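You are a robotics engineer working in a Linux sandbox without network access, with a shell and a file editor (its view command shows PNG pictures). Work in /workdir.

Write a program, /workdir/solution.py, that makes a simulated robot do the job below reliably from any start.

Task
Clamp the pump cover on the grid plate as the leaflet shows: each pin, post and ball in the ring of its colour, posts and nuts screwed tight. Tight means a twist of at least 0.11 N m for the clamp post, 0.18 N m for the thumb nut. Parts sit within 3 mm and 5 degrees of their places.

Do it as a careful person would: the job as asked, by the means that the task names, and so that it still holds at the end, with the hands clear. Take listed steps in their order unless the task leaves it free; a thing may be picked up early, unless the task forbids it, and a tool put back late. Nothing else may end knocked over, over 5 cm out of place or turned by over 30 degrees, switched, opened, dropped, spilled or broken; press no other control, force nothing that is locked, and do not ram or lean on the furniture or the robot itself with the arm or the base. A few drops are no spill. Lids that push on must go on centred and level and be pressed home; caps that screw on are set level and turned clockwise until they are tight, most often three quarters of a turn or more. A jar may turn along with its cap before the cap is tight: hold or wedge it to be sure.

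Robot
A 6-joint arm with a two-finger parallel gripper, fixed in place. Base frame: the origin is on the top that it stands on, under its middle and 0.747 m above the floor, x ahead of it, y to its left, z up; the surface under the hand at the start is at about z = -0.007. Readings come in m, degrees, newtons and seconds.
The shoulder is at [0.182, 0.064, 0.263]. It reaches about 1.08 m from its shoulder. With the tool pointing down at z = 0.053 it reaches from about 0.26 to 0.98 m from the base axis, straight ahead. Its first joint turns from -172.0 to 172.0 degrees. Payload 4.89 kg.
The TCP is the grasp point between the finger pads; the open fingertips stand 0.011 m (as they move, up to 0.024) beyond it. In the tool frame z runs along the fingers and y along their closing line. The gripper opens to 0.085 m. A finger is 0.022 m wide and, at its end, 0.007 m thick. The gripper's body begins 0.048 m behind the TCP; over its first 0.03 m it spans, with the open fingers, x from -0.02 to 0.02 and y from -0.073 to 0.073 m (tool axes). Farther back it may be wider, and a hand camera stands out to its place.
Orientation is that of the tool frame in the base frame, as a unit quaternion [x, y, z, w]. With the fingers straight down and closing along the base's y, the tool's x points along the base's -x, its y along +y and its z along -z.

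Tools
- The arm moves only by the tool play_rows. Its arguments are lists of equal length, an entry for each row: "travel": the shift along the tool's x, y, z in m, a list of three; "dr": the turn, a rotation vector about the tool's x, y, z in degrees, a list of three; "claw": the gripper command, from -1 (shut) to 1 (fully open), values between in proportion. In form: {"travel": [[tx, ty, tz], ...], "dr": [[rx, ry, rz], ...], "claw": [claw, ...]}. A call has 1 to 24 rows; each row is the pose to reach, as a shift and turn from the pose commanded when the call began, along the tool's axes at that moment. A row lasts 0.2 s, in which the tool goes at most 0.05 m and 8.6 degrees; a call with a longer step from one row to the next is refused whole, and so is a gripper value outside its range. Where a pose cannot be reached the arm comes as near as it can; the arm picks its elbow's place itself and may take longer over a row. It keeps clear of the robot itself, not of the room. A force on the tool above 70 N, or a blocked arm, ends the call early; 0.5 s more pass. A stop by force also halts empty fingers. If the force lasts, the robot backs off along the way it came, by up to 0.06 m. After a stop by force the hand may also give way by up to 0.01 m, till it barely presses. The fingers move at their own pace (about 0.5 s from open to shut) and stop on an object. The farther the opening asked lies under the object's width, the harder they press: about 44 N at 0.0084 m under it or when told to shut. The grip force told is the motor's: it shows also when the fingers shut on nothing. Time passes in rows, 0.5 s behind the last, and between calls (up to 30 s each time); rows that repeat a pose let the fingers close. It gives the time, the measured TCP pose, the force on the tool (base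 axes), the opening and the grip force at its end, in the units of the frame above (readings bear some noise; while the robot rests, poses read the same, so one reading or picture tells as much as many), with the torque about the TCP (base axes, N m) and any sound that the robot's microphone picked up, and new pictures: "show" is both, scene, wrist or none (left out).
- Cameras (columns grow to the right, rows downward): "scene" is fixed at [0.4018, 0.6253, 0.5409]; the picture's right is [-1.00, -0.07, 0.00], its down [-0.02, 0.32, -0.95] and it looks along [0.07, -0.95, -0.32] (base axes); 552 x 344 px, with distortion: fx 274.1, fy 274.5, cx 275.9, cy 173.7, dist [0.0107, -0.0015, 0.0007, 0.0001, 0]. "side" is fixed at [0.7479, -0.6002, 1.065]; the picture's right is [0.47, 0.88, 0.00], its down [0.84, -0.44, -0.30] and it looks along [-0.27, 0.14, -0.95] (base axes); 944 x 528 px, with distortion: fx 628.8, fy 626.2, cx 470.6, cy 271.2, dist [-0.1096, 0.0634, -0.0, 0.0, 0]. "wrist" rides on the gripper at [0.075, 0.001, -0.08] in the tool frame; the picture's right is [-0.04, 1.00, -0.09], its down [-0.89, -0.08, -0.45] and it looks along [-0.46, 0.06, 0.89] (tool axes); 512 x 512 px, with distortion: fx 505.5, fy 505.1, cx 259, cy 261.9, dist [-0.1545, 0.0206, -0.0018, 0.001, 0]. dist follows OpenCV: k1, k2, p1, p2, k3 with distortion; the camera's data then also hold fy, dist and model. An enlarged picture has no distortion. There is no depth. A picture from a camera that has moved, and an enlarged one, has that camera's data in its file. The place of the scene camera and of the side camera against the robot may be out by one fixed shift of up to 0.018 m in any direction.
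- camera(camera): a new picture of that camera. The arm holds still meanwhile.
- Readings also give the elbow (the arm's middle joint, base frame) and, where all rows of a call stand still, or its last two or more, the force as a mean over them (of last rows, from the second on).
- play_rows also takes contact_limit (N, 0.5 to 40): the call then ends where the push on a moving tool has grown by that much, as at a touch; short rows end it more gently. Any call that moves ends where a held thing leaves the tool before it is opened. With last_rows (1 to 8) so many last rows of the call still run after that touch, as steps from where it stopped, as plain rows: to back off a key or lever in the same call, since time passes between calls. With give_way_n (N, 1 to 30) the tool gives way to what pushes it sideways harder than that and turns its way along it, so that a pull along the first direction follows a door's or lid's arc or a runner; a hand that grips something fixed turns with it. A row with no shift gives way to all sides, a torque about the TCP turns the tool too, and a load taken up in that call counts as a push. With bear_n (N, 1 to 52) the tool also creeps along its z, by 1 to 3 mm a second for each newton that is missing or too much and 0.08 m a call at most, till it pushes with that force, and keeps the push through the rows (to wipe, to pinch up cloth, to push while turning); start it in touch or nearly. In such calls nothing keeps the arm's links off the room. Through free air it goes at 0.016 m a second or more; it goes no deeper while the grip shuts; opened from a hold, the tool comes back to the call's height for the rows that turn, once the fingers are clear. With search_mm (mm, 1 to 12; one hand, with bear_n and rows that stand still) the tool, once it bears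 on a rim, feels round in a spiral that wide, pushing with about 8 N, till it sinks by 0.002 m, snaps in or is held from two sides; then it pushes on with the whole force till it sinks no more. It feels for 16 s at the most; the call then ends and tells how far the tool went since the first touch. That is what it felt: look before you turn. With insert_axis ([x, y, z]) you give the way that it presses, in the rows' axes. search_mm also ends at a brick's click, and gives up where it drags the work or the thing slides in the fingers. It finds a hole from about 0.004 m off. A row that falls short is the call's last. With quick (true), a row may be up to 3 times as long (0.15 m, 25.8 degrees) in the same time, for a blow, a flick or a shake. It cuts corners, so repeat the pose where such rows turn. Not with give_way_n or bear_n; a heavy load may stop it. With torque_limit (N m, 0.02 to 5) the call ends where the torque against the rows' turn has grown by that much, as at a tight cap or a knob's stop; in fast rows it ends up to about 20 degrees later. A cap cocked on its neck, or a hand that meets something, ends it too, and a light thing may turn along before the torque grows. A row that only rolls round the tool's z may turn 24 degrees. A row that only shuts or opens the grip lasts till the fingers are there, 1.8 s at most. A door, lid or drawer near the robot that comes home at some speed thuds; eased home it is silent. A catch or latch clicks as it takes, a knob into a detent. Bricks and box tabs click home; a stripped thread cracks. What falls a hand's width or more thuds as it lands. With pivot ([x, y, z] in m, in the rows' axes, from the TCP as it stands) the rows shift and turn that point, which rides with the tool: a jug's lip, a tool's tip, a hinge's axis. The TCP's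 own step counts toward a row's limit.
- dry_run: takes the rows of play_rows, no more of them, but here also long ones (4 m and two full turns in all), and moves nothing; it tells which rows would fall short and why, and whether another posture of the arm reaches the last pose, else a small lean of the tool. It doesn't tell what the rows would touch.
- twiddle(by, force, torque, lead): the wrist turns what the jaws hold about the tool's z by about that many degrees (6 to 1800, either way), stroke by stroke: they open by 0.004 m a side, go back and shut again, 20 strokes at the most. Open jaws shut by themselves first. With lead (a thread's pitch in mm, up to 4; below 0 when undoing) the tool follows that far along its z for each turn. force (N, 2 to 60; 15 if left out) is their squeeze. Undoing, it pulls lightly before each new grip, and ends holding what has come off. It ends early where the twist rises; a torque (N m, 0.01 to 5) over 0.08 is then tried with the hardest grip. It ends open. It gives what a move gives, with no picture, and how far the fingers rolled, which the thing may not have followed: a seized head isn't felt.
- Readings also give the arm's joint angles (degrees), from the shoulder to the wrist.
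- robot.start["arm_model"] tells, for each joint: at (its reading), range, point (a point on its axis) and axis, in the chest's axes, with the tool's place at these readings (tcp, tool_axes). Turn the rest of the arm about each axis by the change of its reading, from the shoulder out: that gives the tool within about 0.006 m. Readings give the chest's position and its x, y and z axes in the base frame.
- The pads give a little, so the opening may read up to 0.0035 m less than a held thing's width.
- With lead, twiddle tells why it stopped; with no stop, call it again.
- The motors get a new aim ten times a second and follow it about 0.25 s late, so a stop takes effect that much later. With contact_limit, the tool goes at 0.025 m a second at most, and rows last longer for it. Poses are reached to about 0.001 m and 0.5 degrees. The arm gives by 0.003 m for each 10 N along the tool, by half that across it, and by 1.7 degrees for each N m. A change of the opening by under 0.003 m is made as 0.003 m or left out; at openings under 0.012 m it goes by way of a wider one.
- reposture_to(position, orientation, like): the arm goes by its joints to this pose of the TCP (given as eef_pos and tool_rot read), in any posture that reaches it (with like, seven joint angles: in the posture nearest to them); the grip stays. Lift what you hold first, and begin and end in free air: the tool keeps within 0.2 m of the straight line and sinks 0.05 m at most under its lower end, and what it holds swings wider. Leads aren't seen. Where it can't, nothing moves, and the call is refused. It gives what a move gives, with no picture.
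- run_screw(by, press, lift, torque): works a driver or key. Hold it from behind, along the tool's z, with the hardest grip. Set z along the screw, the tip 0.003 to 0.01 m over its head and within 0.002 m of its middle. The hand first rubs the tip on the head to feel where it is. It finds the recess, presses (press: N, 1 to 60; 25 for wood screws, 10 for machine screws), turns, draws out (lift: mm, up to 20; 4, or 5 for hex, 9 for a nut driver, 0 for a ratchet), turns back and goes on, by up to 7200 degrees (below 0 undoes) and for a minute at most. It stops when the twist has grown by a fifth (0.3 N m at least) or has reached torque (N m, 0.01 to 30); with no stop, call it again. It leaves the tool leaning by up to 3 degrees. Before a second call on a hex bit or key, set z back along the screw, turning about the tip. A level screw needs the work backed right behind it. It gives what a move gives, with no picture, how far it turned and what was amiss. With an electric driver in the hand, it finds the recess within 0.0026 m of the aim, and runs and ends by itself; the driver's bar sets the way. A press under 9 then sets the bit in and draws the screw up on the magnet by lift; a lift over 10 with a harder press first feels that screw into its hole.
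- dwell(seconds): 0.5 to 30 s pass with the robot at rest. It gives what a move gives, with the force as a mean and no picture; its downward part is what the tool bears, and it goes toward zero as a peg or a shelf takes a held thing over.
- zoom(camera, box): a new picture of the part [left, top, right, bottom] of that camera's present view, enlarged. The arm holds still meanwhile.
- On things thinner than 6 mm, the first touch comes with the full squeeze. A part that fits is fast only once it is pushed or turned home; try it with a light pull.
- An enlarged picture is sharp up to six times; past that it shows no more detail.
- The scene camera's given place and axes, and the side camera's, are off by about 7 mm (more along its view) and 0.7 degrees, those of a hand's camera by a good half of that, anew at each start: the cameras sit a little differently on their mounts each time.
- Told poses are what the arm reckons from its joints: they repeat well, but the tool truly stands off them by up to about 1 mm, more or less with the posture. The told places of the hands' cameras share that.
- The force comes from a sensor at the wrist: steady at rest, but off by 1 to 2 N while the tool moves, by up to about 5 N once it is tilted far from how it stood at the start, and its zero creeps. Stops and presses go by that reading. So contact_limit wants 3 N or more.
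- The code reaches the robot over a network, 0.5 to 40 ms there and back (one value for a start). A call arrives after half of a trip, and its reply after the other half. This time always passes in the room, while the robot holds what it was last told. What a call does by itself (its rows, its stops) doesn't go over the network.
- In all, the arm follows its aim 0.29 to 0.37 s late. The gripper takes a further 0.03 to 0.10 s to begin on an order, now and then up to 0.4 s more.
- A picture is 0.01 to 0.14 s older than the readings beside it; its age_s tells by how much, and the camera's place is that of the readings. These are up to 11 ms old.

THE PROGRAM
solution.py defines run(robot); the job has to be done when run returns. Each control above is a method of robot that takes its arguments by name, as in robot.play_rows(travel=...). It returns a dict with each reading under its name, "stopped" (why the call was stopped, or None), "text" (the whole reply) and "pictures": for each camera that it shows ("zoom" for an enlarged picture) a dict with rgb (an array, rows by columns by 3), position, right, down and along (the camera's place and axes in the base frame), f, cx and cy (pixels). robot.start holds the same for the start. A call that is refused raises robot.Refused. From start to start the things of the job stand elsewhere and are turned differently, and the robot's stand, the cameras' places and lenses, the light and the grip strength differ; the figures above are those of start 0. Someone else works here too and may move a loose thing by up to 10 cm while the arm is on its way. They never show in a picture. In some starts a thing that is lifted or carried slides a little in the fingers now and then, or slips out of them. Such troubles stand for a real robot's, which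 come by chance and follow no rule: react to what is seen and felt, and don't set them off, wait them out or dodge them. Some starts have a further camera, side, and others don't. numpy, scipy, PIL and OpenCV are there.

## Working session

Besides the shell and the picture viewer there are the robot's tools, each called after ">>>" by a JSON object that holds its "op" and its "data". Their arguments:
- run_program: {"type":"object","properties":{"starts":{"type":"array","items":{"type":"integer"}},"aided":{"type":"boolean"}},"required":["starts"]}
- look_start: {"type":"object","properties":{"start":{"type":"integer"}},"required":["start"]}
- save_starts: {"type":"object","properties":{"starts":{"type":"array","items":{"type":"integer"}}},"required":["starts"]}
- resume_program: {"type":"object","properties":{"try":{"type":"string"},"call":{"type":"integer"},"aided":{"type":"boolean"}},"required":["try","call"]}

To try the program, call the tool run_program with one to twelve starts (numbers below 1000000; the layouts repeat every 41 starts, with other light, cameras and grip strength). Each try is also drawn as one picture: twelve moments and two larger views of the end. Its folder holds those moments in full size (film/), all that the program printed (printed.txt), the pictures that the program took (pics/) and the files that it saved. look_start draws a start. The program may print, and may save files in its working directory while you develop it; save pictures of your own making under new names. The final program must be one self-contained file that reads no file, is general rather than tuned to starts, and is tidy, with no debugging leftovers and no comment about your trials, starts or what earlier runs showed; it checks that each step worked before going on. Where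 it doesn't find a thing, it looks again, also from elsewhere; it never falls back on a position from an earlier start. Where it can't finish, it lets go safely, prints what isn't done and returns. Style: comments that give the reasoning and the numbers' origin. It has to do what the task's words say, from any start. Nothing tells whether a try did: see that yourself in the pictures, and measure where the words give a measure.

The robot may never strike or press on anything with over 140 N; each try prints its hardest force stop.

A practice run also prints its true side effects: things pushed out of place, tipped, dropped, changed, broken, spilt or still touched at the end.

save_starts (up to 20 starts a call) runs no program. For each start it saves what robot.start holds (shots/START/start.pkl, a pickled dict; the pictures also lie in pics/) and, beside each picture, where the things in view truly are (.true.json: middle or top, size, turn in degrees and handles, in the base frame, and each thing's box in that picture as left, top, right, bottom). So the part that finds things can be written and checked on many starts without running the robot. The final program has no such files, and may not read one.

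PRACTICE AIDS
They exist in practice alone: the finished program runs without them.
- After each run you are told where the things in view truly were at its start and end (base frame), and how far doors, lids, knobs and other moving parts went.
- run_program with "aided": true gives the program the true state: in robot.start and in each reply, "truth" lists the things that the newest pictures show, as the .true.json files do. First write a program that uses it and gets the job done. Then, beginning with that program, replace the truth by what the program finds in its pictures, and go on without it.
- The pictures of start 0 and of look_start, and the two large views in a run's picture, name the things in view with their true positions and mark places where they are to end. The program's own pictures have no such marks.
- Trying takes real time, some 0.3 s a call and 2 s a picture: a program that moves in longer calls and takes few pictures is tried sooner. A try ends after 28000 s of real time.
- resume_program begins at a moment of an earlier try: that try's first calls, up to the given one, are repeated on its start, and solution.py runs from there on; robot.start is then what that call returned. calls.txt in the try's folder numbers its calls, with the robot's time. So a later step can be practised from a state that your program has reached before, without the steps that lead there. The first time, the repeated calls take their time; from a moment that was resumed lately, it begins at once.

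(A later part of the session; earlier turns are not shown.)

```bash
cd /workdir && mkdir -p view && python3 -c "
import pickle,json,glob,os
import numpy as np, cv2
from PIL import Image
ims=[];ws=[]
for s in range(20):
    if not os.path.exists(f'shots/{s}/start.pkl'): continue
    d=pickle.load(open(f'shots/{s}/start.pkl','rb'))
    print('start',s,d['eef_pos'],d['tool_rot'],d['joint angles'],{c:(p['rgb'].shape,p['position'],p['f']) for c,p in d['pictures'].items()})
    T={}
    for f in glob.glob(f'shots/{s}/pics/*.true.json'):
        for t in json.load(open(f))['things']:
            T[(t['name'],tuple(t['centre']))]=t
    for k in sorted(T):
        t=T[k];print('   ',t['name'],t['centre'],t['size'],t['yaw'],t['tilt'],t['foot_top_z'],[a for a in t if a not in ('name','centre','size','yaw','tilt','foot_top_z','box')])
    if 'side' in d['pictures']: ims.append(cv2.resize(d['pictures']['side']['rgb'],(944,528)))
    ws.append(cv2.resize(d['pictures']['wrist']['rgb'],(400,400)))
while len(ims)%4: ims.append(ims[0]*0)
for i in range(0,len(ims),4):
    Image.fromarray(np.vstack([np.hstack(ims[i:i+2]),np.hstack(ims[i+2:i+4])])).save(f'view/side{i//4}.png')
ws.append(ws[0]*0)
Image.fromarray(np.vstack([np.hstack(ws[i:i+5]) for i in range(0,20,5)])).save('view/wr.png')
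"
```

```text
start 0 [0.419, -0.3972, 0.2447] [0.0, 1.0, 0.001, 0.0] [-62.4, 10.6, 0.0, 109.1, 119.6, 90.0, -62.3] {'scene': ((344, 552, 3), array([0.4018, 0.6253, 0.5409]), 274.1), 'wrist': ((512, 512, 3), array([ 0.3433, -0.3954,  0.3255]), 505.5), 'side': ((528, 944, 3), array([ 0.7479, -0.6002,  1.065 ]), 628.8)}
    clamp arm [0.452, -0.079, -0.002] [0.06, 0.019, 0.009] 20.0 0 [-0.007, 0.002] []
    clamp arm [0.525, -0.439, -0.002] [0.06, 0.019, 0.009] 144.0 0 [-0.007, 0.002] []
    clamp post [0.282, -0.624, 0.003] [0.02, 0.02, 0.056] 103.0 90 [-0.007, 0.013] []
    clamp post [0.294, -0.796, 0.003] [0.02, 0.02, 0.056] 170.0 90 [-0.007, 0.013] []
    fixture leaflet [0.052, -0.482, 0.137] [0.455, 0.209, 0.287] 106.0 0 [-0.007, 0.28] []
    locating pin [0.226, -0.817, 0.013] [0.017, 0.017, 0.04] 81.0 0 [-0.007, 0.033] []
    locating pin [0.374, -0.91, 0.013] [0.017, 0.017, 0.04] -160.0 0 [-0.007, 0.033] []
    pin holder [0.409, -0.732, 0.001] [0.148, 0.096, 0.017] 46.0 0 [-0.007, 0.01] []
    pump cover [0.373, -0.34, 0.006] [0.089, 0.051, 0.026] -85.0 0 [-0.007, 0.019] []
    rest pin [0.521, -0.547, 0.008] [0.017, 0.017, 0.031] -175.0 0 [-0.007, 0.024] []
    thumb nut [0.472, -0.332, 0.002] [0.024, 0.024, 0.018] -59.0 0 [-0.007, 0.011] []
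    thumb nut [0.547, -0.332, 0.002] [0.024, 0.024, 0.018] -32.0 0 [-0.007, 0.011] []
    tooling ball [0.365, -0.655, 0.022] [0.018, 0.018, 0.058] 4.0 0 [-0.007, 0.051] []
start 1 [0.4347, -0.324, 0.28] [0.0, 1.0, 0.0, 0.0] [-56.5, 2.9, 0.0, 112.1, 114.9, 90.0, -56.6] {'scene': ((344, 552, 3), array([ 0.3976, -0.6301,  0.5307]), 223.8), 'wrist': ((512, 512, 3), array([ 0.3524, -0.3181,  0.3622]), 442.9), 'side': ((528, 944, 3), array([ 0.7092, -0.3306,  0.9967]), 654.4)}
    clamp arm [0.655, 0.019, -0.004] [0.061, 0.019, 0.009] 158.0 0 [-0.009, 0.0] []
    clamp arm [0.783, -0.15, -0.004] [0.061, 0.019, 0.009] 74.0 0 [-0.009, 0.0] []
    clamp post [0.369, -0.021, 0.001] [0.02, 0.02, 0.056] -118.0 90 [-0.009, 0.012] []
    clamp post [0.426, -0.206, 0.001] [0.02, 0.02, 0.056] 58.0 90 [-0.009, 0.012] []
    locating pin [0.445, -0.315, 0.011] [0.017, 0.017, 0.04] -6.0 0 [-0.009, 0.031] []
    locating pin [0.56, -0.019, 0.011] [0.017, 0.017, 0.04] 140.0 0 [-0.009, 0.031] []
    pin holder [0.349, -0.134, 0.0] [0.149, 0.097, 0.017] 8.0 0 [-0.009, 0.008] []
    pump cover [0.698, -0.253, 0.004] [0.089, 0.051, 0.026] 137.0 0 [-0.009, 0.017] []
    rest pin [0.45, -0.111, 0.006] [0.017, 0.017, 0.031] -110.0 0 [-0.009, 0.022] []
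    thumb nut [0.769, -0.031, 0.0] [0.024, 0.024, 0.018] 64.0 0 [-0.009, 0.009] []
    thumb nut [0.871, -0.014, 0.0] [0.024, 0.024, 0.018] -53.0 0 [-0.009, 0.009] []
    tooling ball [0.248, -0.161, 0.02] [0.018, 0.018, 0.058] 114.0 0 [-0.009, 0.049] []
start 2 [0.3666, -0.4281, 0.3135] [0.0, 1.0, 0.0, 0.0] [-69.1, 5.3, 0.0, 104.1, 109.5, 90.0, -69.1] {'scene': ((344, 552, 3), array([ 0.0616, -0.648 ,  0.6847]), 291.1), 'wrist': ((512, 512, 3), array([ 0.283 , -0.4323,  0.3974]), 452.8), 'side': ((528, 944, 3), array([ 0.0397, -0.6745,  0.9927]), 567.2)}
    clamp arm [0.412, -0.82, -0.004] [0.063, 0.019, 0.01] 3.0 0 [-0.009, 0.001] []
    clamp arm [0.544, -0.723, -0.004] [0.063, 0.019, 0.01] -19.0 0 [-0.009, 0.001] []
    clamp post [0.121, -0.237, 0.002] [0.021, 0.021, 0.059] -109.0 90 [-0.009, 0.012] []
    clamp post [0.292, -0.113, 0.002] [0.021, 0.021, 0.059] -172.0 90 [-0.009, 0.012] []
    fixture leaflet [0.657, -0.305, 0.122] [0.414, 0.19, 0.262] -63.0 0 [-0.009, 0.253] []
    locating pin [0.23, -0.46, 0.012] [0.018, 0.018, 0.042] 104.0 0 [-0.009, 0.033] []
    locating pin [0.283, -0.593, 0.0] [0.018, 0.018, 0.042] -59.0 90 [-0.01, 0.009] []
    pin holder [0.214, -0.195, 0.0] [0.156, 0.101, 0.018] -62.0 0 [-0.009, 0.008] []
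    pump cover [0.484, -0.523, 0.005] [0.093, 0.054, 0.027] 92.0 0 [-0.009, 0.018] []
    rest pin [0.469, -0.342, 0.007] [0.018, 0.018, 0.032] -103.0 0 [-0.009, 0.023] []
    thumb nut [0.389, -0.596, 0.0] [0.025, 0.025, 0.018] 17.0 0 [-0.009, 0.009] []
    thumb nut [0.465, -0.704, 0.0] [0.025, 0.025, 0.018] 88.0 0 [-0.009, 0.009] []
    tooling ball [0.428, -0.314, 0.021] [0.018, 0.018, 0.061] -42.0 0 [-0.009, 0.052] []
start 3 [0.4793, -0.4224, 0.3032] [0.0, 1.0, 0.0, 0.0] [-58.2, 14.9, 0.0, 94.2, 109.1, 90.0, -58.3] {'scene': ((344, 552, 3), array([ 0.07  , -0.4966,  0.5325]), 268.9), 'wrist': ((512, 512, 3), array([ 0.4   , -0.427 ,  0.3861]), 488.5), 'side': ((528, 944, 3), array([ 0.7765, -0.1943,  1.0353]), 494.2)}
    clamp arm [0.753, -0.227, -0.003] [0.062, 0.019, 0.009] -113.0 0 [-0.008, 0.002] []
    clamp arm [0.959, -0.183, -0.003] [0.062, 0.019, 0.009] 142.0 0 [-0.008, 0.002] []
    clamp post [0.409, -0.217, 0.003] [0.021, 0.021, 0.057] 105.0 90 [-0.008, 0.013] []
    clamp post [0.663, 0.02, 0.003] [0.021, 0.021, 0.057] -126.0 90 [-0.008, 0.013] []
    locating pin [0.267, -0.221, 0.013] [0.017, 0.017, 0.041] -40.0 0 [-0.008, 0.033] []
    locating pin [0.361, -0.234, 0.013] [0.017, 0.017, 0.041] 34.0 0 [-0.008, 0.033] []
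    pump cover [0.821, 0.094, 0.006] [0.091, 0.052, 0.027] -18.0 0 [-0.008, 0.019] []
    rest pin [0.484, 0.007, 0.008] [0.017, 0.017, 0.031] 89.0 0 [-0.008, 0.024] []
    thumb nut [0.525, -0.239, 0.001] [0.025, 0.025, 0.018] 62.0 0 [-0.008, 0.01] []
    thumb nut [0.819, -0.047, 0.001] [0.025, 0.025, 0.018] -117.0 0 [-0.008, 0.01] []
    tooling ball [0.267, -0.046, 0.022] [0.018, 0.018, 0.059] -107.0 0 [-0.008, 0.052] []
start 4 [0.5083, -0.0495, 0.2967] [-0.001, 1.0, -0.001, 0.0] [-23.5, -4.4, 0.0, 116.5, 112.2, 90.1, -23.7] {'scene': ((344, 552, 3), array([ 0.0589, -0.4829,  0.5369]), 226.8), 'wrist': ((512, 512, 3), array([ 0.4306, -0.047 ,  0.3769]), 440.9), 'side': ((528, 944, 3), array([ 0.7108, -0.6673,  1.3293]), 681.4)}
    clamp arm [0.794, -0.129, 0.003] [0.062, 0.019, 0.01] -174.0 0 [-0.002, 0.007] []
    clamp arm [0.875, -0.427, 0.003] [0.062, 0.019, 0.01] 140.0 0 [-0.002, 0.007] []
    clamp post [0.177, -0.368, 0.008] [0.021, 0.021, 0.058] 141.0 90 [-0.002, 0.019] []
    clamp post [0.647, -0.437, 0.008] [0.021, 0.021, 0.058] 157.0 90 [-0.002, 0.019] []
    fixture leaflet [0.52, 0.017, 0.125] [0.402, 0.184, 0.254] 2.0 0 [-0.002, 0.251] []
    locating pin [0.154, -0.293, 0.018] [0.017, 0.017, 0.041] 65.0 0 [-0.002, 0.039] []
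    locating pin [0.45, -0.333, 0.022] [0.017, 0.017, 0.041] 175.0 0 [0.002, 0.043] []
    pump cover [0.76, -0.247, 0.011] [0.092, 0.053, 0.027] -158.0 0 [-0.002, 0.025] []
    rest pin [0.584, -0.185, 0.014] [0.017, 0.017, 0.032] 41.0 0 [-0.002, 0.029] []
    thumb nut [0.645, -0.224, 0.007] [0.025, 0.025, 0.018] -7.0 0 [-0.002, 0.016] []
    thumb nut [0.838, -0.329, 0.007] [0.025, 0.025, 0.018] -51.0 0 [-0.002, 0.016] []
    tooling ball [0.54, -0.457, 0.028] [0.018, 0.018, 0.06] -155.0 0 [-0.002, 0.058] []
start 5 [0.4332, 0.2378, 0.34] [0.0, 1.0, 0.0, 0.0] [14.8, -7.7, 0.0, 112.8, 105.1, 90.0, 14.8] {'scene': ((344, 552, 3), array([ 0.4151, -0.6345,  0.538 ]), 256.8), 'wrist': ((512, 512, 3), array([0.3522, 0.2427, 0.4219]), 439.2), 'side': ((528, 944, 3), array([ 0.7507, -0.196 ,  1.12  ]), 466.4)}
    clamp arm [0.703, 0.075, 0.001] [0.062, 0.019, 0.009] 36.0 0 [-0.004, 0.006] []
    clamp arm [0.893, 0.049, 0.001] [0.062, 0.019, 0.009] -7.0 0 [-0.004, 0.006] []
    clamp post [0.325, -0.037, 0.007] [0.021, 0.021, 0.057] 101.0 90 [-0.004, 0.017] []
    clamp post [0.635, -0.19, 0.007] [0.021, 0.021, 0.057] -7.0 90 [-0.004, 0.017] []
    fixture leaflet [0.486, 0.25, 0.123] [0.401, 0.184, 0.254] 16.0 0 [-0.004, 0.25] []
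    locating pin [0.508, -0.327, 0.016] [0.017, 0.017, 0.041] 23.0 0 [-0.004, 0.037] []
    locating pin [0.735, -0.017, 0.016] [0.017, 0.017, 0.041] -18.0 0 [-0.004, 0.037] []
    pump cover [0.88, 0.188, 0.009] [0.091, 0.052, 0.027] -32.0 0 [-0.004, 0.023] []
    rest pin [0.517, -0.105, 0.016] [0.017, 0.017, 0.031] -100.0 0 [0.0, 0.031] []
    thumb nut [0.757, -0.104, 0.005] [0.025, 0.025, 0.018] -65.0 0 [-0.004, 0.014] []
    thumb nut [0.969, 0.152, 0.005] [0.025, 0.025, 0.018] -98.0 0 [-0.004, 0.014] []
    tooling ball [0.493, 0.036, 0.026] [0.018, 0.018, 0.059] 39.0 0 [-0.004, 0.055] []
start 6 [0.5454, -0.1004, 0.2407] [0.0, 1.0, 0.0, -0.001] [-27.4, 5.7, 0.0, 115.5, 121.1, 90.0, -27.3] {'scene': ((344, 552, 3), array([ 0.0689, -0.6427,  0.5336]), 255.7), 'wrist': ((512, 512, 3), array([ 0.4655, -0.0932,  0.3215]), 517.5), 'side': ((528, 944, 3), array([ 0.9217, -0.51  ,  0.9974]), 486.7)}
    clamp arm [0.776, -0.278, -0.002] [0.063, 0.02, 0.01] 15.0 0 [-0.007, 0.003] []
    clamp arm [1.018, -0.248, -0.002] [0.063, 0.02, 0.01] -86.0 0 [-0.007, 0.003] []
    clamp post [0.437, -0.288, 0.004] [0.021, 0.021, 0.059] 130.0 90 [-0.007, 0.014] []
    clamp post [0.582, -0.057, 0.004] [0.021, 0.021, 0.059] -161.0 90 [-0.007, 0.014] []
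    fixture leaflet [0.583, 0.144, 0.131] [0.439, 0.201, 0.277] 2.0 0 [-0.007, 0.27] []
    locating pin [0.501, -0.281, 0.014] [0.018, 0.018, 0.042] -22.0 0 [-0.007, 0.035] []
    locating pin [0.585, -0.117, 0.014] [0.018, 0.018, 0.042] -118.0 0 [-0.007, 0.035] []
    pin holder [0.381, -0.153, 0.002] [0.156, 0.102, 0.018] -20.0 0 [-0.007, 0.01] []
    pump cover [0.792, -0.178, 0.007] [0.094, 0.054, 0.027] 23.0 0 [-0.007, 0.02] []
    rest pin [0.414, -0.373, 0.009] [0.018, 0.018, 0.032] 173.0 0 [-0.007, 0.025] []
    thumb nut [0.746, -0.108, 0.002] [0.025, 0.025, 0.019] 113.0 0 [-0.007, 0.011] []
    thumb nut [0.871, -0.346, 0.002] [0.025, 0.025, 0.019] -16.0 0 [-0.007, 0.011] []
    tooling ball [0.491, -0.186, 0.023] [0.019, 0.019, 0.061] -71.0 0 [-0.007, 0.054] []
start 7 [0.3991, -0.3892, 0.2671] [-0.001, 1.0, 0.0, 0.0] [-64.0, 6.5, 0.0, 110.2, 116.7, 90.0, -64.1] {'scene': ((344, 552, 3), array([ 0.0711, -0.649 ,  0.5396]), 208.8), 'wrist': ((512, 512, 3), array([ 0.3161, -0.3895,  0.3515]), 455.9), 'side': ((528, 944, 3), array([ 0.6827, -0.4844,  0.9615]), 422.8)}
    clamp arm [0.554, -0.248, 0.003] [0.063, 0.019, 0.01] -144.0 0 [-0.002, 0.008] []
    clamp arm [0.875, -0.49, 0.003] [0.063, 0.019, 0.01] -151.0 0 [-0.002, 0.008] []
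    clamp post [0.32, -0.459, 0.009] [0.021, 0.021, 0.058] 83.0 90 [-0.002, 0.019] []
    clamp post [0.373, -0.201, 0.009] [0.021, 0.021, 0.058] 31.0 90 [-0.002, 0.019] []
    fixture leaflet [0.501, -0.024, 0.129] [0.416, 0.191, 0.263] 8.0 0 [-0.002, 0.261] []
    locating pin [0.367, -0.422, 0.019] [0.017, 0.017, 0.042] 136.0 0 [-0.002, 0.04] []
    locating pin [0.534, -0.203, 0.019] [0.017, 0.017, 0.042] -170.0 0 [-0.002, 0.04] []
    pin holder [0.328, -0.297, 0.007] [0.155, 0.1, 0.017] -4.0 0 [-0.002, 0.015] []
    pump cover [0.688, -0.487, 0.012] [0.093, 0.053, 0.027] -131.0 0 [-0.002, 0.025] []
    rest pin [0.456, -0.231, 0.014] [0.017, 0.017, 0.032] -138.0 0 [-0.002, 0.03] []
    thumb nut [0.623, -0.192, 0.007] [0.025, 0.025, 0.018] -43.0 0 [-0.002, 0.016] []
    thumb nut [0.83, -0.382, 0.007] [0.025, 0.025, 0.018] 24.0 0 [-0.002, 0.016] []
    tooling ball [0.422, -0.296, 0.021] [0.018, 0.018, 0.06] -89.0 80 [0.004, 0.039] []
start 9 [0.4743, 0.2515, 0.2503] [0.0, 1.0, 0.0, -0.001] [15.2, 3.5, 0.0, 116.3, 119.7, 90.0, 15.2] {'scene': ((344, 552, 3), array([ 0.0509, -0.6294,  0.5352]), 214.6), 'wrist': ((512, 512, 3), array([0.3987, 0.2496, 0.3295]), 482.1), 'side': ((528, 944, 3), array([ 0.8251, -0.2554,  0.9811]), 470.4)}
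    clamp arm [0.915, 0.192, -0.001] [0.063, 0.019, 0.01] -5.0 0 [-0.006, 0.004] []
    clamp arm [0.952, 0.094, -0.001] [0.063, 0.019, 0.01] 105.0 0 [-0.006, 0.004] []
    clamp post [0.525, -0.215, 0.005] [0.021, 0.021, 0.058] -124.0 90 [-0.006, 0.015] []
    clamp post [0.608, 0.052, 0.005] [0.021, 0.021, 0.058] 9.0 90 [-0.006, 0.015] []
    fixture leaflet [0.505, 0.293, 0.119] [0.395, 0.181, 0.249] 39.0 0 [-0.006, 0.244] []
    locating pin [0.488, 0.052, 0.015] [0.017, 0.017, 0.041] 31.0 0 [-0.006, 0.036] []
    locating pin [0.61, -0.24, 0.015] [0.017, 0.017, 0.041] -74.0 0 [-0.006, 0.036] []
    pin holder [0.51, -0.063, 0.003] [0.154, 0.1, 0.017] -98.0 180 [-0.006, 0.012] []
    pump cover [0.779, 0.222, 0.008] [0.092, 0.053, 0.027] 10.0 0 [-0.006, 0.021] []
    rest pin [0.57, 0.109, 0.01] [0.017, 0.017, 0.032] -144.0 0 [-0.006, 0.026] []
    thumb nut [0.877, -0.034, 0.003] [0.025, 0.025, 0.018] 15.0 0 [-0.006, 0.013] []
    thumb nut [0.903, 0.082, 0.003] [0.025, 0.025, 0.018] 170.0 0 [-0.006, 0.013] []
    tooling ball [0.611, -0.136, 0.024] [0.018, 0.018, 0.06] 72.0 0 [-0.006, 0.054] []
start 10 [0.7505, 0.0063, 0.1552] [0.0, 1.0, 0.0, 0.0] [-10.7, 35.6, 0.0, 87.1, 122.7, 90.0, -10.7] {'scene': ((344, 552, 3), array([ 0.4011, -0.4807,  0.5355]), 283.0), 'wrist': ((512, 512, 3), array([0.6716, 0.0117, 0.2328]), 522.3), 'side': ((528, 944, 3), array([ 0.7817, -0.4743,  1.3617]), 681.4)}
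    clamp arm [0.761, -0.214, 0.001] [0.061, 0.019, 0.009] 129.0 0 [-0.003, 0.006] []
    clamp arm [0.793, -0.062, 0.001] [0.061, 0.019, 0.009] 112.0 0 [-0.003, 0.006] []
    clamp post [0.326, -0.034, 0.007] [0.021, 0.021, 0.057] -29.0 90 [-0.003, 0.017] []
    clamp post [0.365, -0.254, 0.007] [0.021, 0.021, 0.057] 165.0 90 [-0.003, 0.017] []
    fixture leaflet [0.429, 0.155, 0.136] [0.44, 0.202, 0.278] 8.0 0 [-0.003, 0.275] []
    locating pin [0.569, -0.06, 0.017] [0.017, 0.017, 0.04] 167.0 0 [-0.003, 0.037] []
    locating pin [0.612, -0.001, 0.017] [0.017, 0.017, 0.04] -38.0 0 [-0.003, 0.037] []
    pump cover [0.701, 0.024, 0.01] [0.09, 0.052, 0.026] 90.0 0 [-0.003, 0.023] []
    rest pin [0.595, -0.266, 0.012] [0.017, 0.017, 0.031] -156.0 0 [-0.003, 0.028] []
    thumb nut [0.839, -0.236, 0.006] [0.024, 0.024, 0.018] 2.0 0 [-0.003, 0.015] []
    thumb nut [0.93, -0.193, 0.006] [0.024, 0.024, 0.018] -57.0 0 [-0.003, 0.015] []
    tooling ball [0.441, -0.257, 0.026] [0.018, 0.018, 0.059] 161.0 0 [-0.003, 0.055] []
start 11 [0.3357, -0.4471, 0.3087] [-0.001, 1.0, -0.001, 0.0] [-73.1, 5.4, 0.0, 104.8, 110.3, 90.0, -73.2] {'scene': ((344, 552, 3), array([ 0.4085, -0.6341,  0.5341]), 299.9), 'wrist': ((512, 512, 3), array([ 0.2542, -0.4488,  0.3895]), 460.4), 'side': ((528, 944, 3), array([ 0.5305, -0.717 ,  1.3367]), 688.2)}
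    clamp arm [0.627, -0.469, 0.001] [0.063, 0.019, 0.01] -93.0 0 [-0.004, 0.006] []
    clamp arm [0.857, -0.292, 0.001] [0.063, 0.019, 0.01] 89.0 0 [-0.004, 0.006] []
    clamp post [0.242, -0.195, 0.007] [0.021, 0.021, 0.058] 29.0 90 [-0.004, 0.017] []
    clamp post [0.539, -0.448, 0.007] [0.021, 0.021, 0.058] 179.0 90 [-0.004, 0.017] []
    locating pin [0.399, -0.392, 0.017] [0.017, 0.017, 0.041] 72.0 0 [-0.004, 0.037] []
    locating pin [0.645, -0.253, 0.017] [0.017, 0.017, 0.041] -82.0 0 [-0.004, 0.037] []
    pin holder [0.336, -0.31, 0.005] [0.154, 0.1, 0.017] 22.0 0 [-0.004, 0.013] []
    pump cover [0.715, -0.463, 0.01] [0.093, 0.053, 0.027] -62.0 0 [-0.004, 0.023] []
    rest pin [0.136, -0.309, 0.012] [0.017, 0.017, 0.032] -163.0 0 [-0.004, 0.028] []
    thumb nut [0.656, -0.165, 0.005] [0.025, 0.025, 0.018] -94.0 0 [-0.004, 0.014] []
    thumb nut [0.738, -0.281, 0.005] [0.025, 0.025, 0.018] -145.0 0 [-0.004, 0.014] []
    tooling ball [0.526, -0.23, 0.026] [0.018, 0.018, 0.06] 150.0 0 [-0.004, 0.056] []
start 12 [0.0084, -0.4631, 0.3054] [0.0, 1.0, 0.0, -0.001] [-113.0, -2.7, 0.0, 113.6, 111.0, 90.1, -113.0] {'scene': ((344, 552, 3), array([ 0.3954, -0.6423,  0.6913]), 241.0), 'wrist': ((512, 512, 3), array([-0.0729, -0.4639,  0.3839]), 435.1), 'side': ((528, 944, 3), array([ 0.4609, -0.6747,  0.9963]), 405.8)}
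    clamp arm [0.293, -0.37, 0.003] [0.064, 0.02, 0.01] -22.0 0 [-0.002, 0.008] []
    clamp arm [0.426, -0.501, 0.003] [0.064, 0.02, 0.01] -68.0 0 [-0.002, 0.008] []
    clamp post [0.208, -0.539, 0.011] [0.022, 0.022, 0.06] -127.0 102 [-0.008, 0.03] []
    clamp post [0.421, -0.831, 0.009] [0.022, 0.022, 0.06] 132.0 90 [-0.002, 0.02] []
    fixture leaflet [-0.013, -0.539, 0.139] [0.445, 0.204, 0.281] 76.0 0 [-0.002, 0.279] []
    locating pin [0.056, -0.895, 0.02] [0.018, 0.018, 0.043] -80.0 0 [-0.002, 0.041] []
    locating pin [0.427, -0.696, 0.02] [0.018, 0.018, 0.043] -145.0 0 [-0.002, 0.041] []
    pump cover [0.187, -0.675, 0.012] [0.095, 0.054, 0.028] -86.0 0 [-0.002, 0.026] []
    rest pin [0.378, -0.812, 0.015] [0.018, 0.018, 0.033] 86.0 0 [-0.002, 0.031] []
    thumb nut [0.211, -0.419, 0.008] [0.026, 0.026, 0.019] 146.0 0 [-0.002, 0.017] []
    thumb nut [0.475, -0.505, 0.008] [0.026, 0.026, 0.019] 176.0 0 [-0.002, 0.017] []
    tooling ball [0.413, -0.747, 0.029] [0.019, 0.019, 0.062] -1.0 0 [-0.002, 0.06] []
start 13 [0.55, -0.0903, 0.2682] [0.0, 1.0, 0.0, 0.0] [-26.1, 4.1, 0.0, 112.7, 116.8, 90.0, -26.0] {'scene': ((344, 552, 3), array([ 0.0723, -0.4973,  0.541 ]), 269.3), 'wrist': ((512, 512, 3), array([ 0.4657, -0.0935,  0.3495]), 509.1), 'side': ((528, 944, 3), array([ 0.8493, -0.5103,  0.9656]), 550.0)}
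    clamp arm [0.73, -0.289, 0.002] [0.063, 0.019, 0.01] 56.0 0 [-0.003, 0.007] []
    clamp arm [0.763, -0.07, 0.002] [0.063, 0.019, 0.01] 8.0 0 [-0.003, 0.007] []
    clamp post [0.305, -0.079, 0.008] [0.021, 0.021, 0.059] -67.0 90 [-0.003, 0.018] []
    clamp post [0.727, -0.135, 0.011] [0.021, 0.021, 0.059] -2.0 82 [-0.008, 0.029] []
    fixture leaflet [0.619, 0.168, 0.135] [0.436, 0.2, 0.275] 0.0 0 [-0.003, 0.272] []
    locating pin [0.429, -0.045, 0.018] [0.018, 0.018, 0.042] -151.0 0 [-0.003, 0.039] []
    locating pin [0.462, -0.262, 0.018] [0.018, 0.018, 0.042] -101.0 0 [-0.003, 0.039] []
    pin holder [0.358, -0.184, 0.006] [0.156, 0.101, 0.018] 11.0 0 [-0.003, 0.015] []
    pump cover [0.874, -0.096, 0.011] [0.094, 0.054, 0.027] -173.0 0 [-0.003, 0.024] []
    rest pin [0.515, -0.049, 0.013] [0.018, 0.018, 0.032] -164.0 0 [-0.003, 0.029] []
    thumb nut [0.596, -0.013, 0.006] [0.025, 0.025, 0.019] -131.0 0 [-0.003, 0.016] []
    thumb nut [0.83, -0.314, 0.006] [0.025, 0.025, 0.019] 53.0 0 [-0.003, 0.016] []
    tooling ball [0.572, -0.302, 0.027] [0.019, 0.019, 0.061] 113.0 0 [-0.003, 0.058] []
start 14 [0.2759, -0.4543, 0.3121] [0.0, 1.0, -0.001, 0.0] [-80.0, 2.2, 0.0, 107.8, 110.0, 90.0, -80.0] {'scene': ((344, 552, 3), array([ 0.3949, -0.6422,  0.6903]), 276.9), 'wrist': ((512, 512, 3), array([ 0.1973, -0.4467,  0.3953]), 459.6), 'side': ((528, 944, 3), array([ 0.7053, -0.6033,  0.946 ]), 624.4)}
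    clamp arm [0.612, -0.258, 0.003] [0.063, 0.019, 0.01] -88.0 0 [-0.002, 0.007] []
    clamp arm [0.783, -0.478, 0.003] [0.063, 0.019, 0.01] -36.0 0 [-0.002, 0.007] []
    clamp post [0.478, -0.202, 0.008] [0.021, 0.021, 0.058] -27.0 90 [-0.002, 0.019] []
    clamp post [0.525, -0.214, 0.008] [0.021, 0.021, 0.058] 71.0 90 [-0.002, 0.019] []
    locating pin [0.369, -0.264, 0.019] [0.017, 0.017, 0.042] -16.0 0 [-0.002, 0.039] []
    locating pin [0.576, -0.248, 0.019] [0.017, 0.017, 0.042] -34.0 0 [-0.002, 0.039] []
    pin holder [0.198, -0.362, 0.006] [0.155, 0.101, 0.017] -13.0 0 [-0.002, 0.015] []
    pump cover [0.542, -0.517, 0.011] [0.093, 0.053, 0.027] 102.0 0 [-0.002, 0.025] []
    rest pin [0.305, -0.439, 0.014] [0.017, 0.017, 0.032] 68.0 0 [-0.002, 0.03] []
    thumb nut [0.757, -0.303, 0.007] [0.025, 0.025, 0.018] 126.0 0 [-0.002, 0.016] []
    thumb nut [0.774, -0.19, 0.007] [0.025, 0.025, 0.018] -129.0 0 [-0.002, 0.016] []
    tooling ball [0.435, -0.259, 0.007] [0.018, 0.018, 0.061] -177.0 89 [-0.005, 0.018] []
start 15 [0.3253, -0.5059, 0.3088] [0.0, 1.0, 0.0, 0.0] [-75.9, 11.5, 0.0, 97.6, 109.2, 90.0, -76.0] {'scene': ((344, 552, 3), array([ 0.4044, -0.6358,  0.5337]), 232.0), 'wrist': ((512, 512, 3), array([ 0.2433, -0.5025,  0.3912]), 473.1), 'side': ((528, 944, 3), array([ 0.6822, -0.6515,  0.9567]), 473.2)}
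    clamp arm [0.639, -0.443, 0.003] [0.064, 0.02, 0.01] 25.0 0 [-0.002, 0.008] []
    clamp arm [0.821, -0.438, 0.003] [0.064, 0.02, 0.01] -85.0 0 [-0.002, 0.008] []
    clamp post [0.318, -0.379, 0.009] [0.022, 0.022, 0.059] 144.0 90 [-0.002, 0.02] []
    clamp post [0.484, -0.147, 0.009] [0.022, 0.022, 0.059] 31.0 90 [-0.002, 0.02] []
    locating pin [0.229, -0.416, 0.019] [0.018, 0.018, 0.042] -139.0 0 [-0.002, 0.04] []
    locating pin [0.417, -0.292, 0.024] [0.018, 0.018, 0.042] -24.0 22 [0.001, 0.048] []
    pin holder [0.3, -0.178, 0.007] [0.158, 0.102, 0.018] -55.0 0 [-0.002, 0.016] []
    pump cover [0.773, -0.237, 0.012] [0.095, 0.054, 0.028] 165.0 0 [-0.002, 0.025] []
    rest pin [0.477, -0.199, 0.014] [0.018, 0.018, 0.033] 34.0 0 [-0.002, 0.03] []
    thumb nut [0.707, -0.333, 0.007] [0.026, 0.026, 0.019] 78.0 0 [-0.002, 0.017] []
    thumb nut [0.786, -0.381, 0.007] [0.026, 0.026, 0.019] -99.0 0 [-0.002, 0.017] []
    tooling ball [0.622, -0.165, 0.007] [0.019, 0.019, 0.062] -5.0 89 [-0.007, 0.02] []
start 16 [0.4797, -0.3642, 0.2324] [0.0, 1.0, 0.0, 0.0] [-54.9, 14.0, 0.0, 106.8, 120.8, 90.0, -54.9] {'scene': ((344, 552, 3), array([ 0.0619, -0.5053,  0.5249]), 216.7), 'wrist': ((512, 512, 3), array([ 0.4018, -0.3622,  0.3117]), 428.5), 'side': ((528, 944, 3), array([ 0.5286, -0.3666,  1.0236]), 533.8)}
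    clamp arm [0.593, -0.481, -0.004] [0.06, 0.019, 0.009] -99.0 0 [-0.009, 0.001] []
    clamp arm [0.752, -0.479, -0.004] [0.06, 0.019, 0.009] 35.0 0 [-0.009, 0.001] []
    clamp post [0.131, -0.27, 0.002] [0.02, 0.02, 0.056] -78.0 90 [-0.009, 0.012] []
    clamp post [0.64, -0.261, 0.002] [0.02, 0.02, 0.056] 130.0 90 [-0.009, 0.012] []
    fixture leaflet [0.546, -0.021, 0.119] [0.405, 0.186, 0.256] -5.0 0 [-0.009, 0.247] []
    locating pin [0.315, -0.354, 0.011] [0.017, 0.017, 0.04] 144.0 0 [-0.009, 0.031] []
    locating pin [0.422, -0.458, 0.011] [0.017, 0.017, 0.04] 142.0 0 [-0.009, 0.031] []
    pin holder [0.253, -0.264, 0.0] [0.149, 0.097, 0.017] -6.0 180 [-0.009, 0.008] []
    pump cover [0.753, -0.342, 0.004] [0.089, 0.051, 0.026] 134.0 0 [-0.009, 0.017] []
    rest pin [0.357, -0.243, 0.007] [0.017, 0.017, 0.031] -173.0 0 [-0.009, 0.022] []
    thumb nut [0.672, -0.477, 0.0] [0.024, 0.024, 0.018] -154.0 0 [-0.009, 0.009] []
    thumb nut [0.796, -0.251, 0.0] [0.024, 0.024, 0.018] -76.0 0 [-0.009, 0.009] []
    tooling ball [0.389, -0.145, 0.02] [0.018, 0.018, 0.058] -104.0 0 [-0.009, 0.049] []
start 17 [0.2012, -0.5889, 0.3289] [0.001, 1.0, 0.001, 0.0] [-89.3, 15.3, 0.0, 89.7, 105.0, 90.0, -89.2] {'scene': ((344, 552, 3), array([ 0.3973, -0.5043,  0.687 ]), 189.0), 'wrist': ((512, 512, 3), array([ 0.118 , -0.5918,  0.4076]), 434.2), 'side': ((528, 944, 3), array([ 0.7983, -0.7067,  1.0027]), 538.8)}
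    clamp arm [0.618, -0.275, 0.0] [0.064, 0.02, 0.01] -40.0 0 [-0.005, 0.005] []
    clamp arm [0.905, -0.432, 0.0] [0.064, 0.02, 0.01] 39.0 0 [-0.005, 0.005] []
    clamp post [0.398, -0.276, 0.006] [0.022, 0.022, 0.06] -176.0 90 [-0.005, 0.017] []
    clamp post [0.443, -0.507, 0.006] [0.022, 0.022, 0.06] -139.0 90 [-0.009, 0.021] []
    locating pin [0.264, -0.539, 0.016] [0.018, 0.018, 0.043] 111.0 0 [-0.005, 0.038] []
    locating pin [0.312, -0.197, 0.016] [0.018, 0.018, 0.043] -79.0 0 [-0.005, 0.038] []
    pin holder [0.244, -0.306, 0.004] [0.159, 0.103, 0.018] -49.0 0 [-0.005, 0.013] []
    pump cover [0.787, -0.331, 0.009] [0.095, 0.054, 0.028] -104.0 0 [-0.005, 0.023] []
    rest pin [0.408, -0.56, 0.011] [0.018, 0.018, 0.033] 91.0 0 [-0.005, 0.028] []
    thumb nut [0.719, -0.479, 0.005] [0.026, 0.026, 0.019] -171.0 0 [-0.005, 0.014] []
    thumb nut [0.743, -0.409, 0.005] [0.026, 0.026, 0.019] 109.0 0 [-0.005, 0.014] []
    tooling ball [0.318, -0.401, 0.026] [0.019, 0.019, 0.062] 48.0 0 [-0.005, 0.057] []
start 18 [0.5028, -0.2001, 0.2773] [0.0, 1.0, 0.0, 0.0] [-40.3, 1.8, 0.0, 113.7, 115.4, 90.0, -40.3] {'scene': ((344, 552, 3), array([ 0.0525, -0.6361,  0.6878]), 245.1), 'wrist': ((512, 512, 3), array([ 0.4219, -0.196 ,  0.3562]), 473.5), 'side': ((528, 944, 3), array([ 0.0444, -0.6942,  0.9984]), 477.0)}
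    clamp arm [0.505, -0.337, -0.003] [0.065, 0.02, 0.01] -113.0 0 [-0.008, 0.002] []
    clamp arm [0.688, -0.471, -0.003] [0.065, 0.02, 0.01] 49.0 0 [-0.008, 0.002] []
    clamp post [0.113, -0.474, 0.003] [0.022, 0.022, 0.06] -157.0 90 [-0.008, 0.014] []
    clamp post [0.16, -0.232, 0.003] [0.022, 0.022, 0.06] -31.0 90 [-0.008, 0.014] []
    fixture leaflet [0.608, -0.163, 0.121] [0.409, 0.188, 0.258] -6.0 0 [-0.008, 0.251] []
    locating pin [0.059, -0.326, 0.014] [0.018, 0.018, 0.043] 24.0 0 [-0.008, 0.035] []
    locating pin [0.073, -0.485, 0.014] [0.018, 0.018, 0.043] -109.0 0 [-0.008, 0.035] []
    pin holder [0.197, -0.352, 0.001] [0.159, 0.103, 0.018] 166.0 180 [-0.008, 0.01] []
    pump cover [0.403, -0.609, 0.006] [0.095, 0.055, 0.028] 34.0 0 [-0.008, 0.02] []
    rest pin [0.188, -0.43, 0.009] [0.018, 0.018, 0.033] -144.0 0 [-0.008, 0.025] []
    thumb nut [0.585, -0.341, 0.002] [0.026, 0.026, 0.019] -113.0 0 [-0.008, 0.011] []
    thumb nut [0.612, -0.669, 0.002] [0.026, 0.026, 0.019] 88.0 0 [-0.008, 0.011] []
    tooling ball [0.273, -0.499, 0.001] [0.019, 0.019, 0.062] 95.0 89 [-0.01, 0.013] []
start 19 [0.3128, -0.3693, 0.317] [-0.001, 1.0, 0.0, 0.0] [-73.1, -6.0, 0.0, 114.8, 108.9, 90.0, -73.1] {'scene': ((344, 552, 3), array([ 0.2276, -0.629 ,  0.5385]), 289.9), 'wrist': ((512, 512, 3), array([ 0.2325, -0.373 ,  0.397 ]), 500.1), 'side': ((528, 944, 3), array([ 0.6401, -0.3651,  1.0581]), 530.1)}
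    clamp arm [0.664, -0.011, 0.001] [0.06, 0.019, 0.009] 0.0 0 [-0.004, 0.005] []
    clamp arm [0.793, -0.034, 0.001] [0.06, 0.019, 0.009] 113.0 0 [-0.004, 0.005] []
    clamp post [0.244, -0.111, 0.006] [0.02, 0.02, 0.056] 58.0 90 [-0.004, 0.016] []
    clamp post [0.371, -0.062, 0.006] [0.02, 0.02, 0.056] -59.0 90 [-0.004, 0.016] []
    locating pin [0.495, -0.234, 0.016] [0.017, 0.017, 0.04] 77.0 0 [-0.004, 0.036] []
    locating pin [0.563, -0.33, 0.016] [0.017, 0.017, 0.04] -7.0 0 [-0.004, 0.036] []
    pin holder [0.378, -0.167, 0.004] [0.148, 0.096, 0.017] 31.0 0 [-0.004, 0.013] []
    pump cover [0.97, -0.205, 0.009] [0.089, 0.051, 0.026] 67.0 0 [-0.004, 0.022] []
    rest pin [0.351, -0.325, 0.011] [0.017, 0.017, 0.031] 165.0 0 [-0.004, 0.026] []
    thumb nut [0.83, -0.129, 0.005] [0.024, 0.024, 0.018] -82.0 0 [-0.004, 0.014] []
    thumb nut [0.886, 0.131, 0.005] [0.024, 0.024, 0.018] -133.0 0 [-0.004, 0.014] []
    tooling ball [0.577, -0.053, 0.025] [0.018, 0.018, 0.058] -145.0 0 [-0.004, 0.054] []
```

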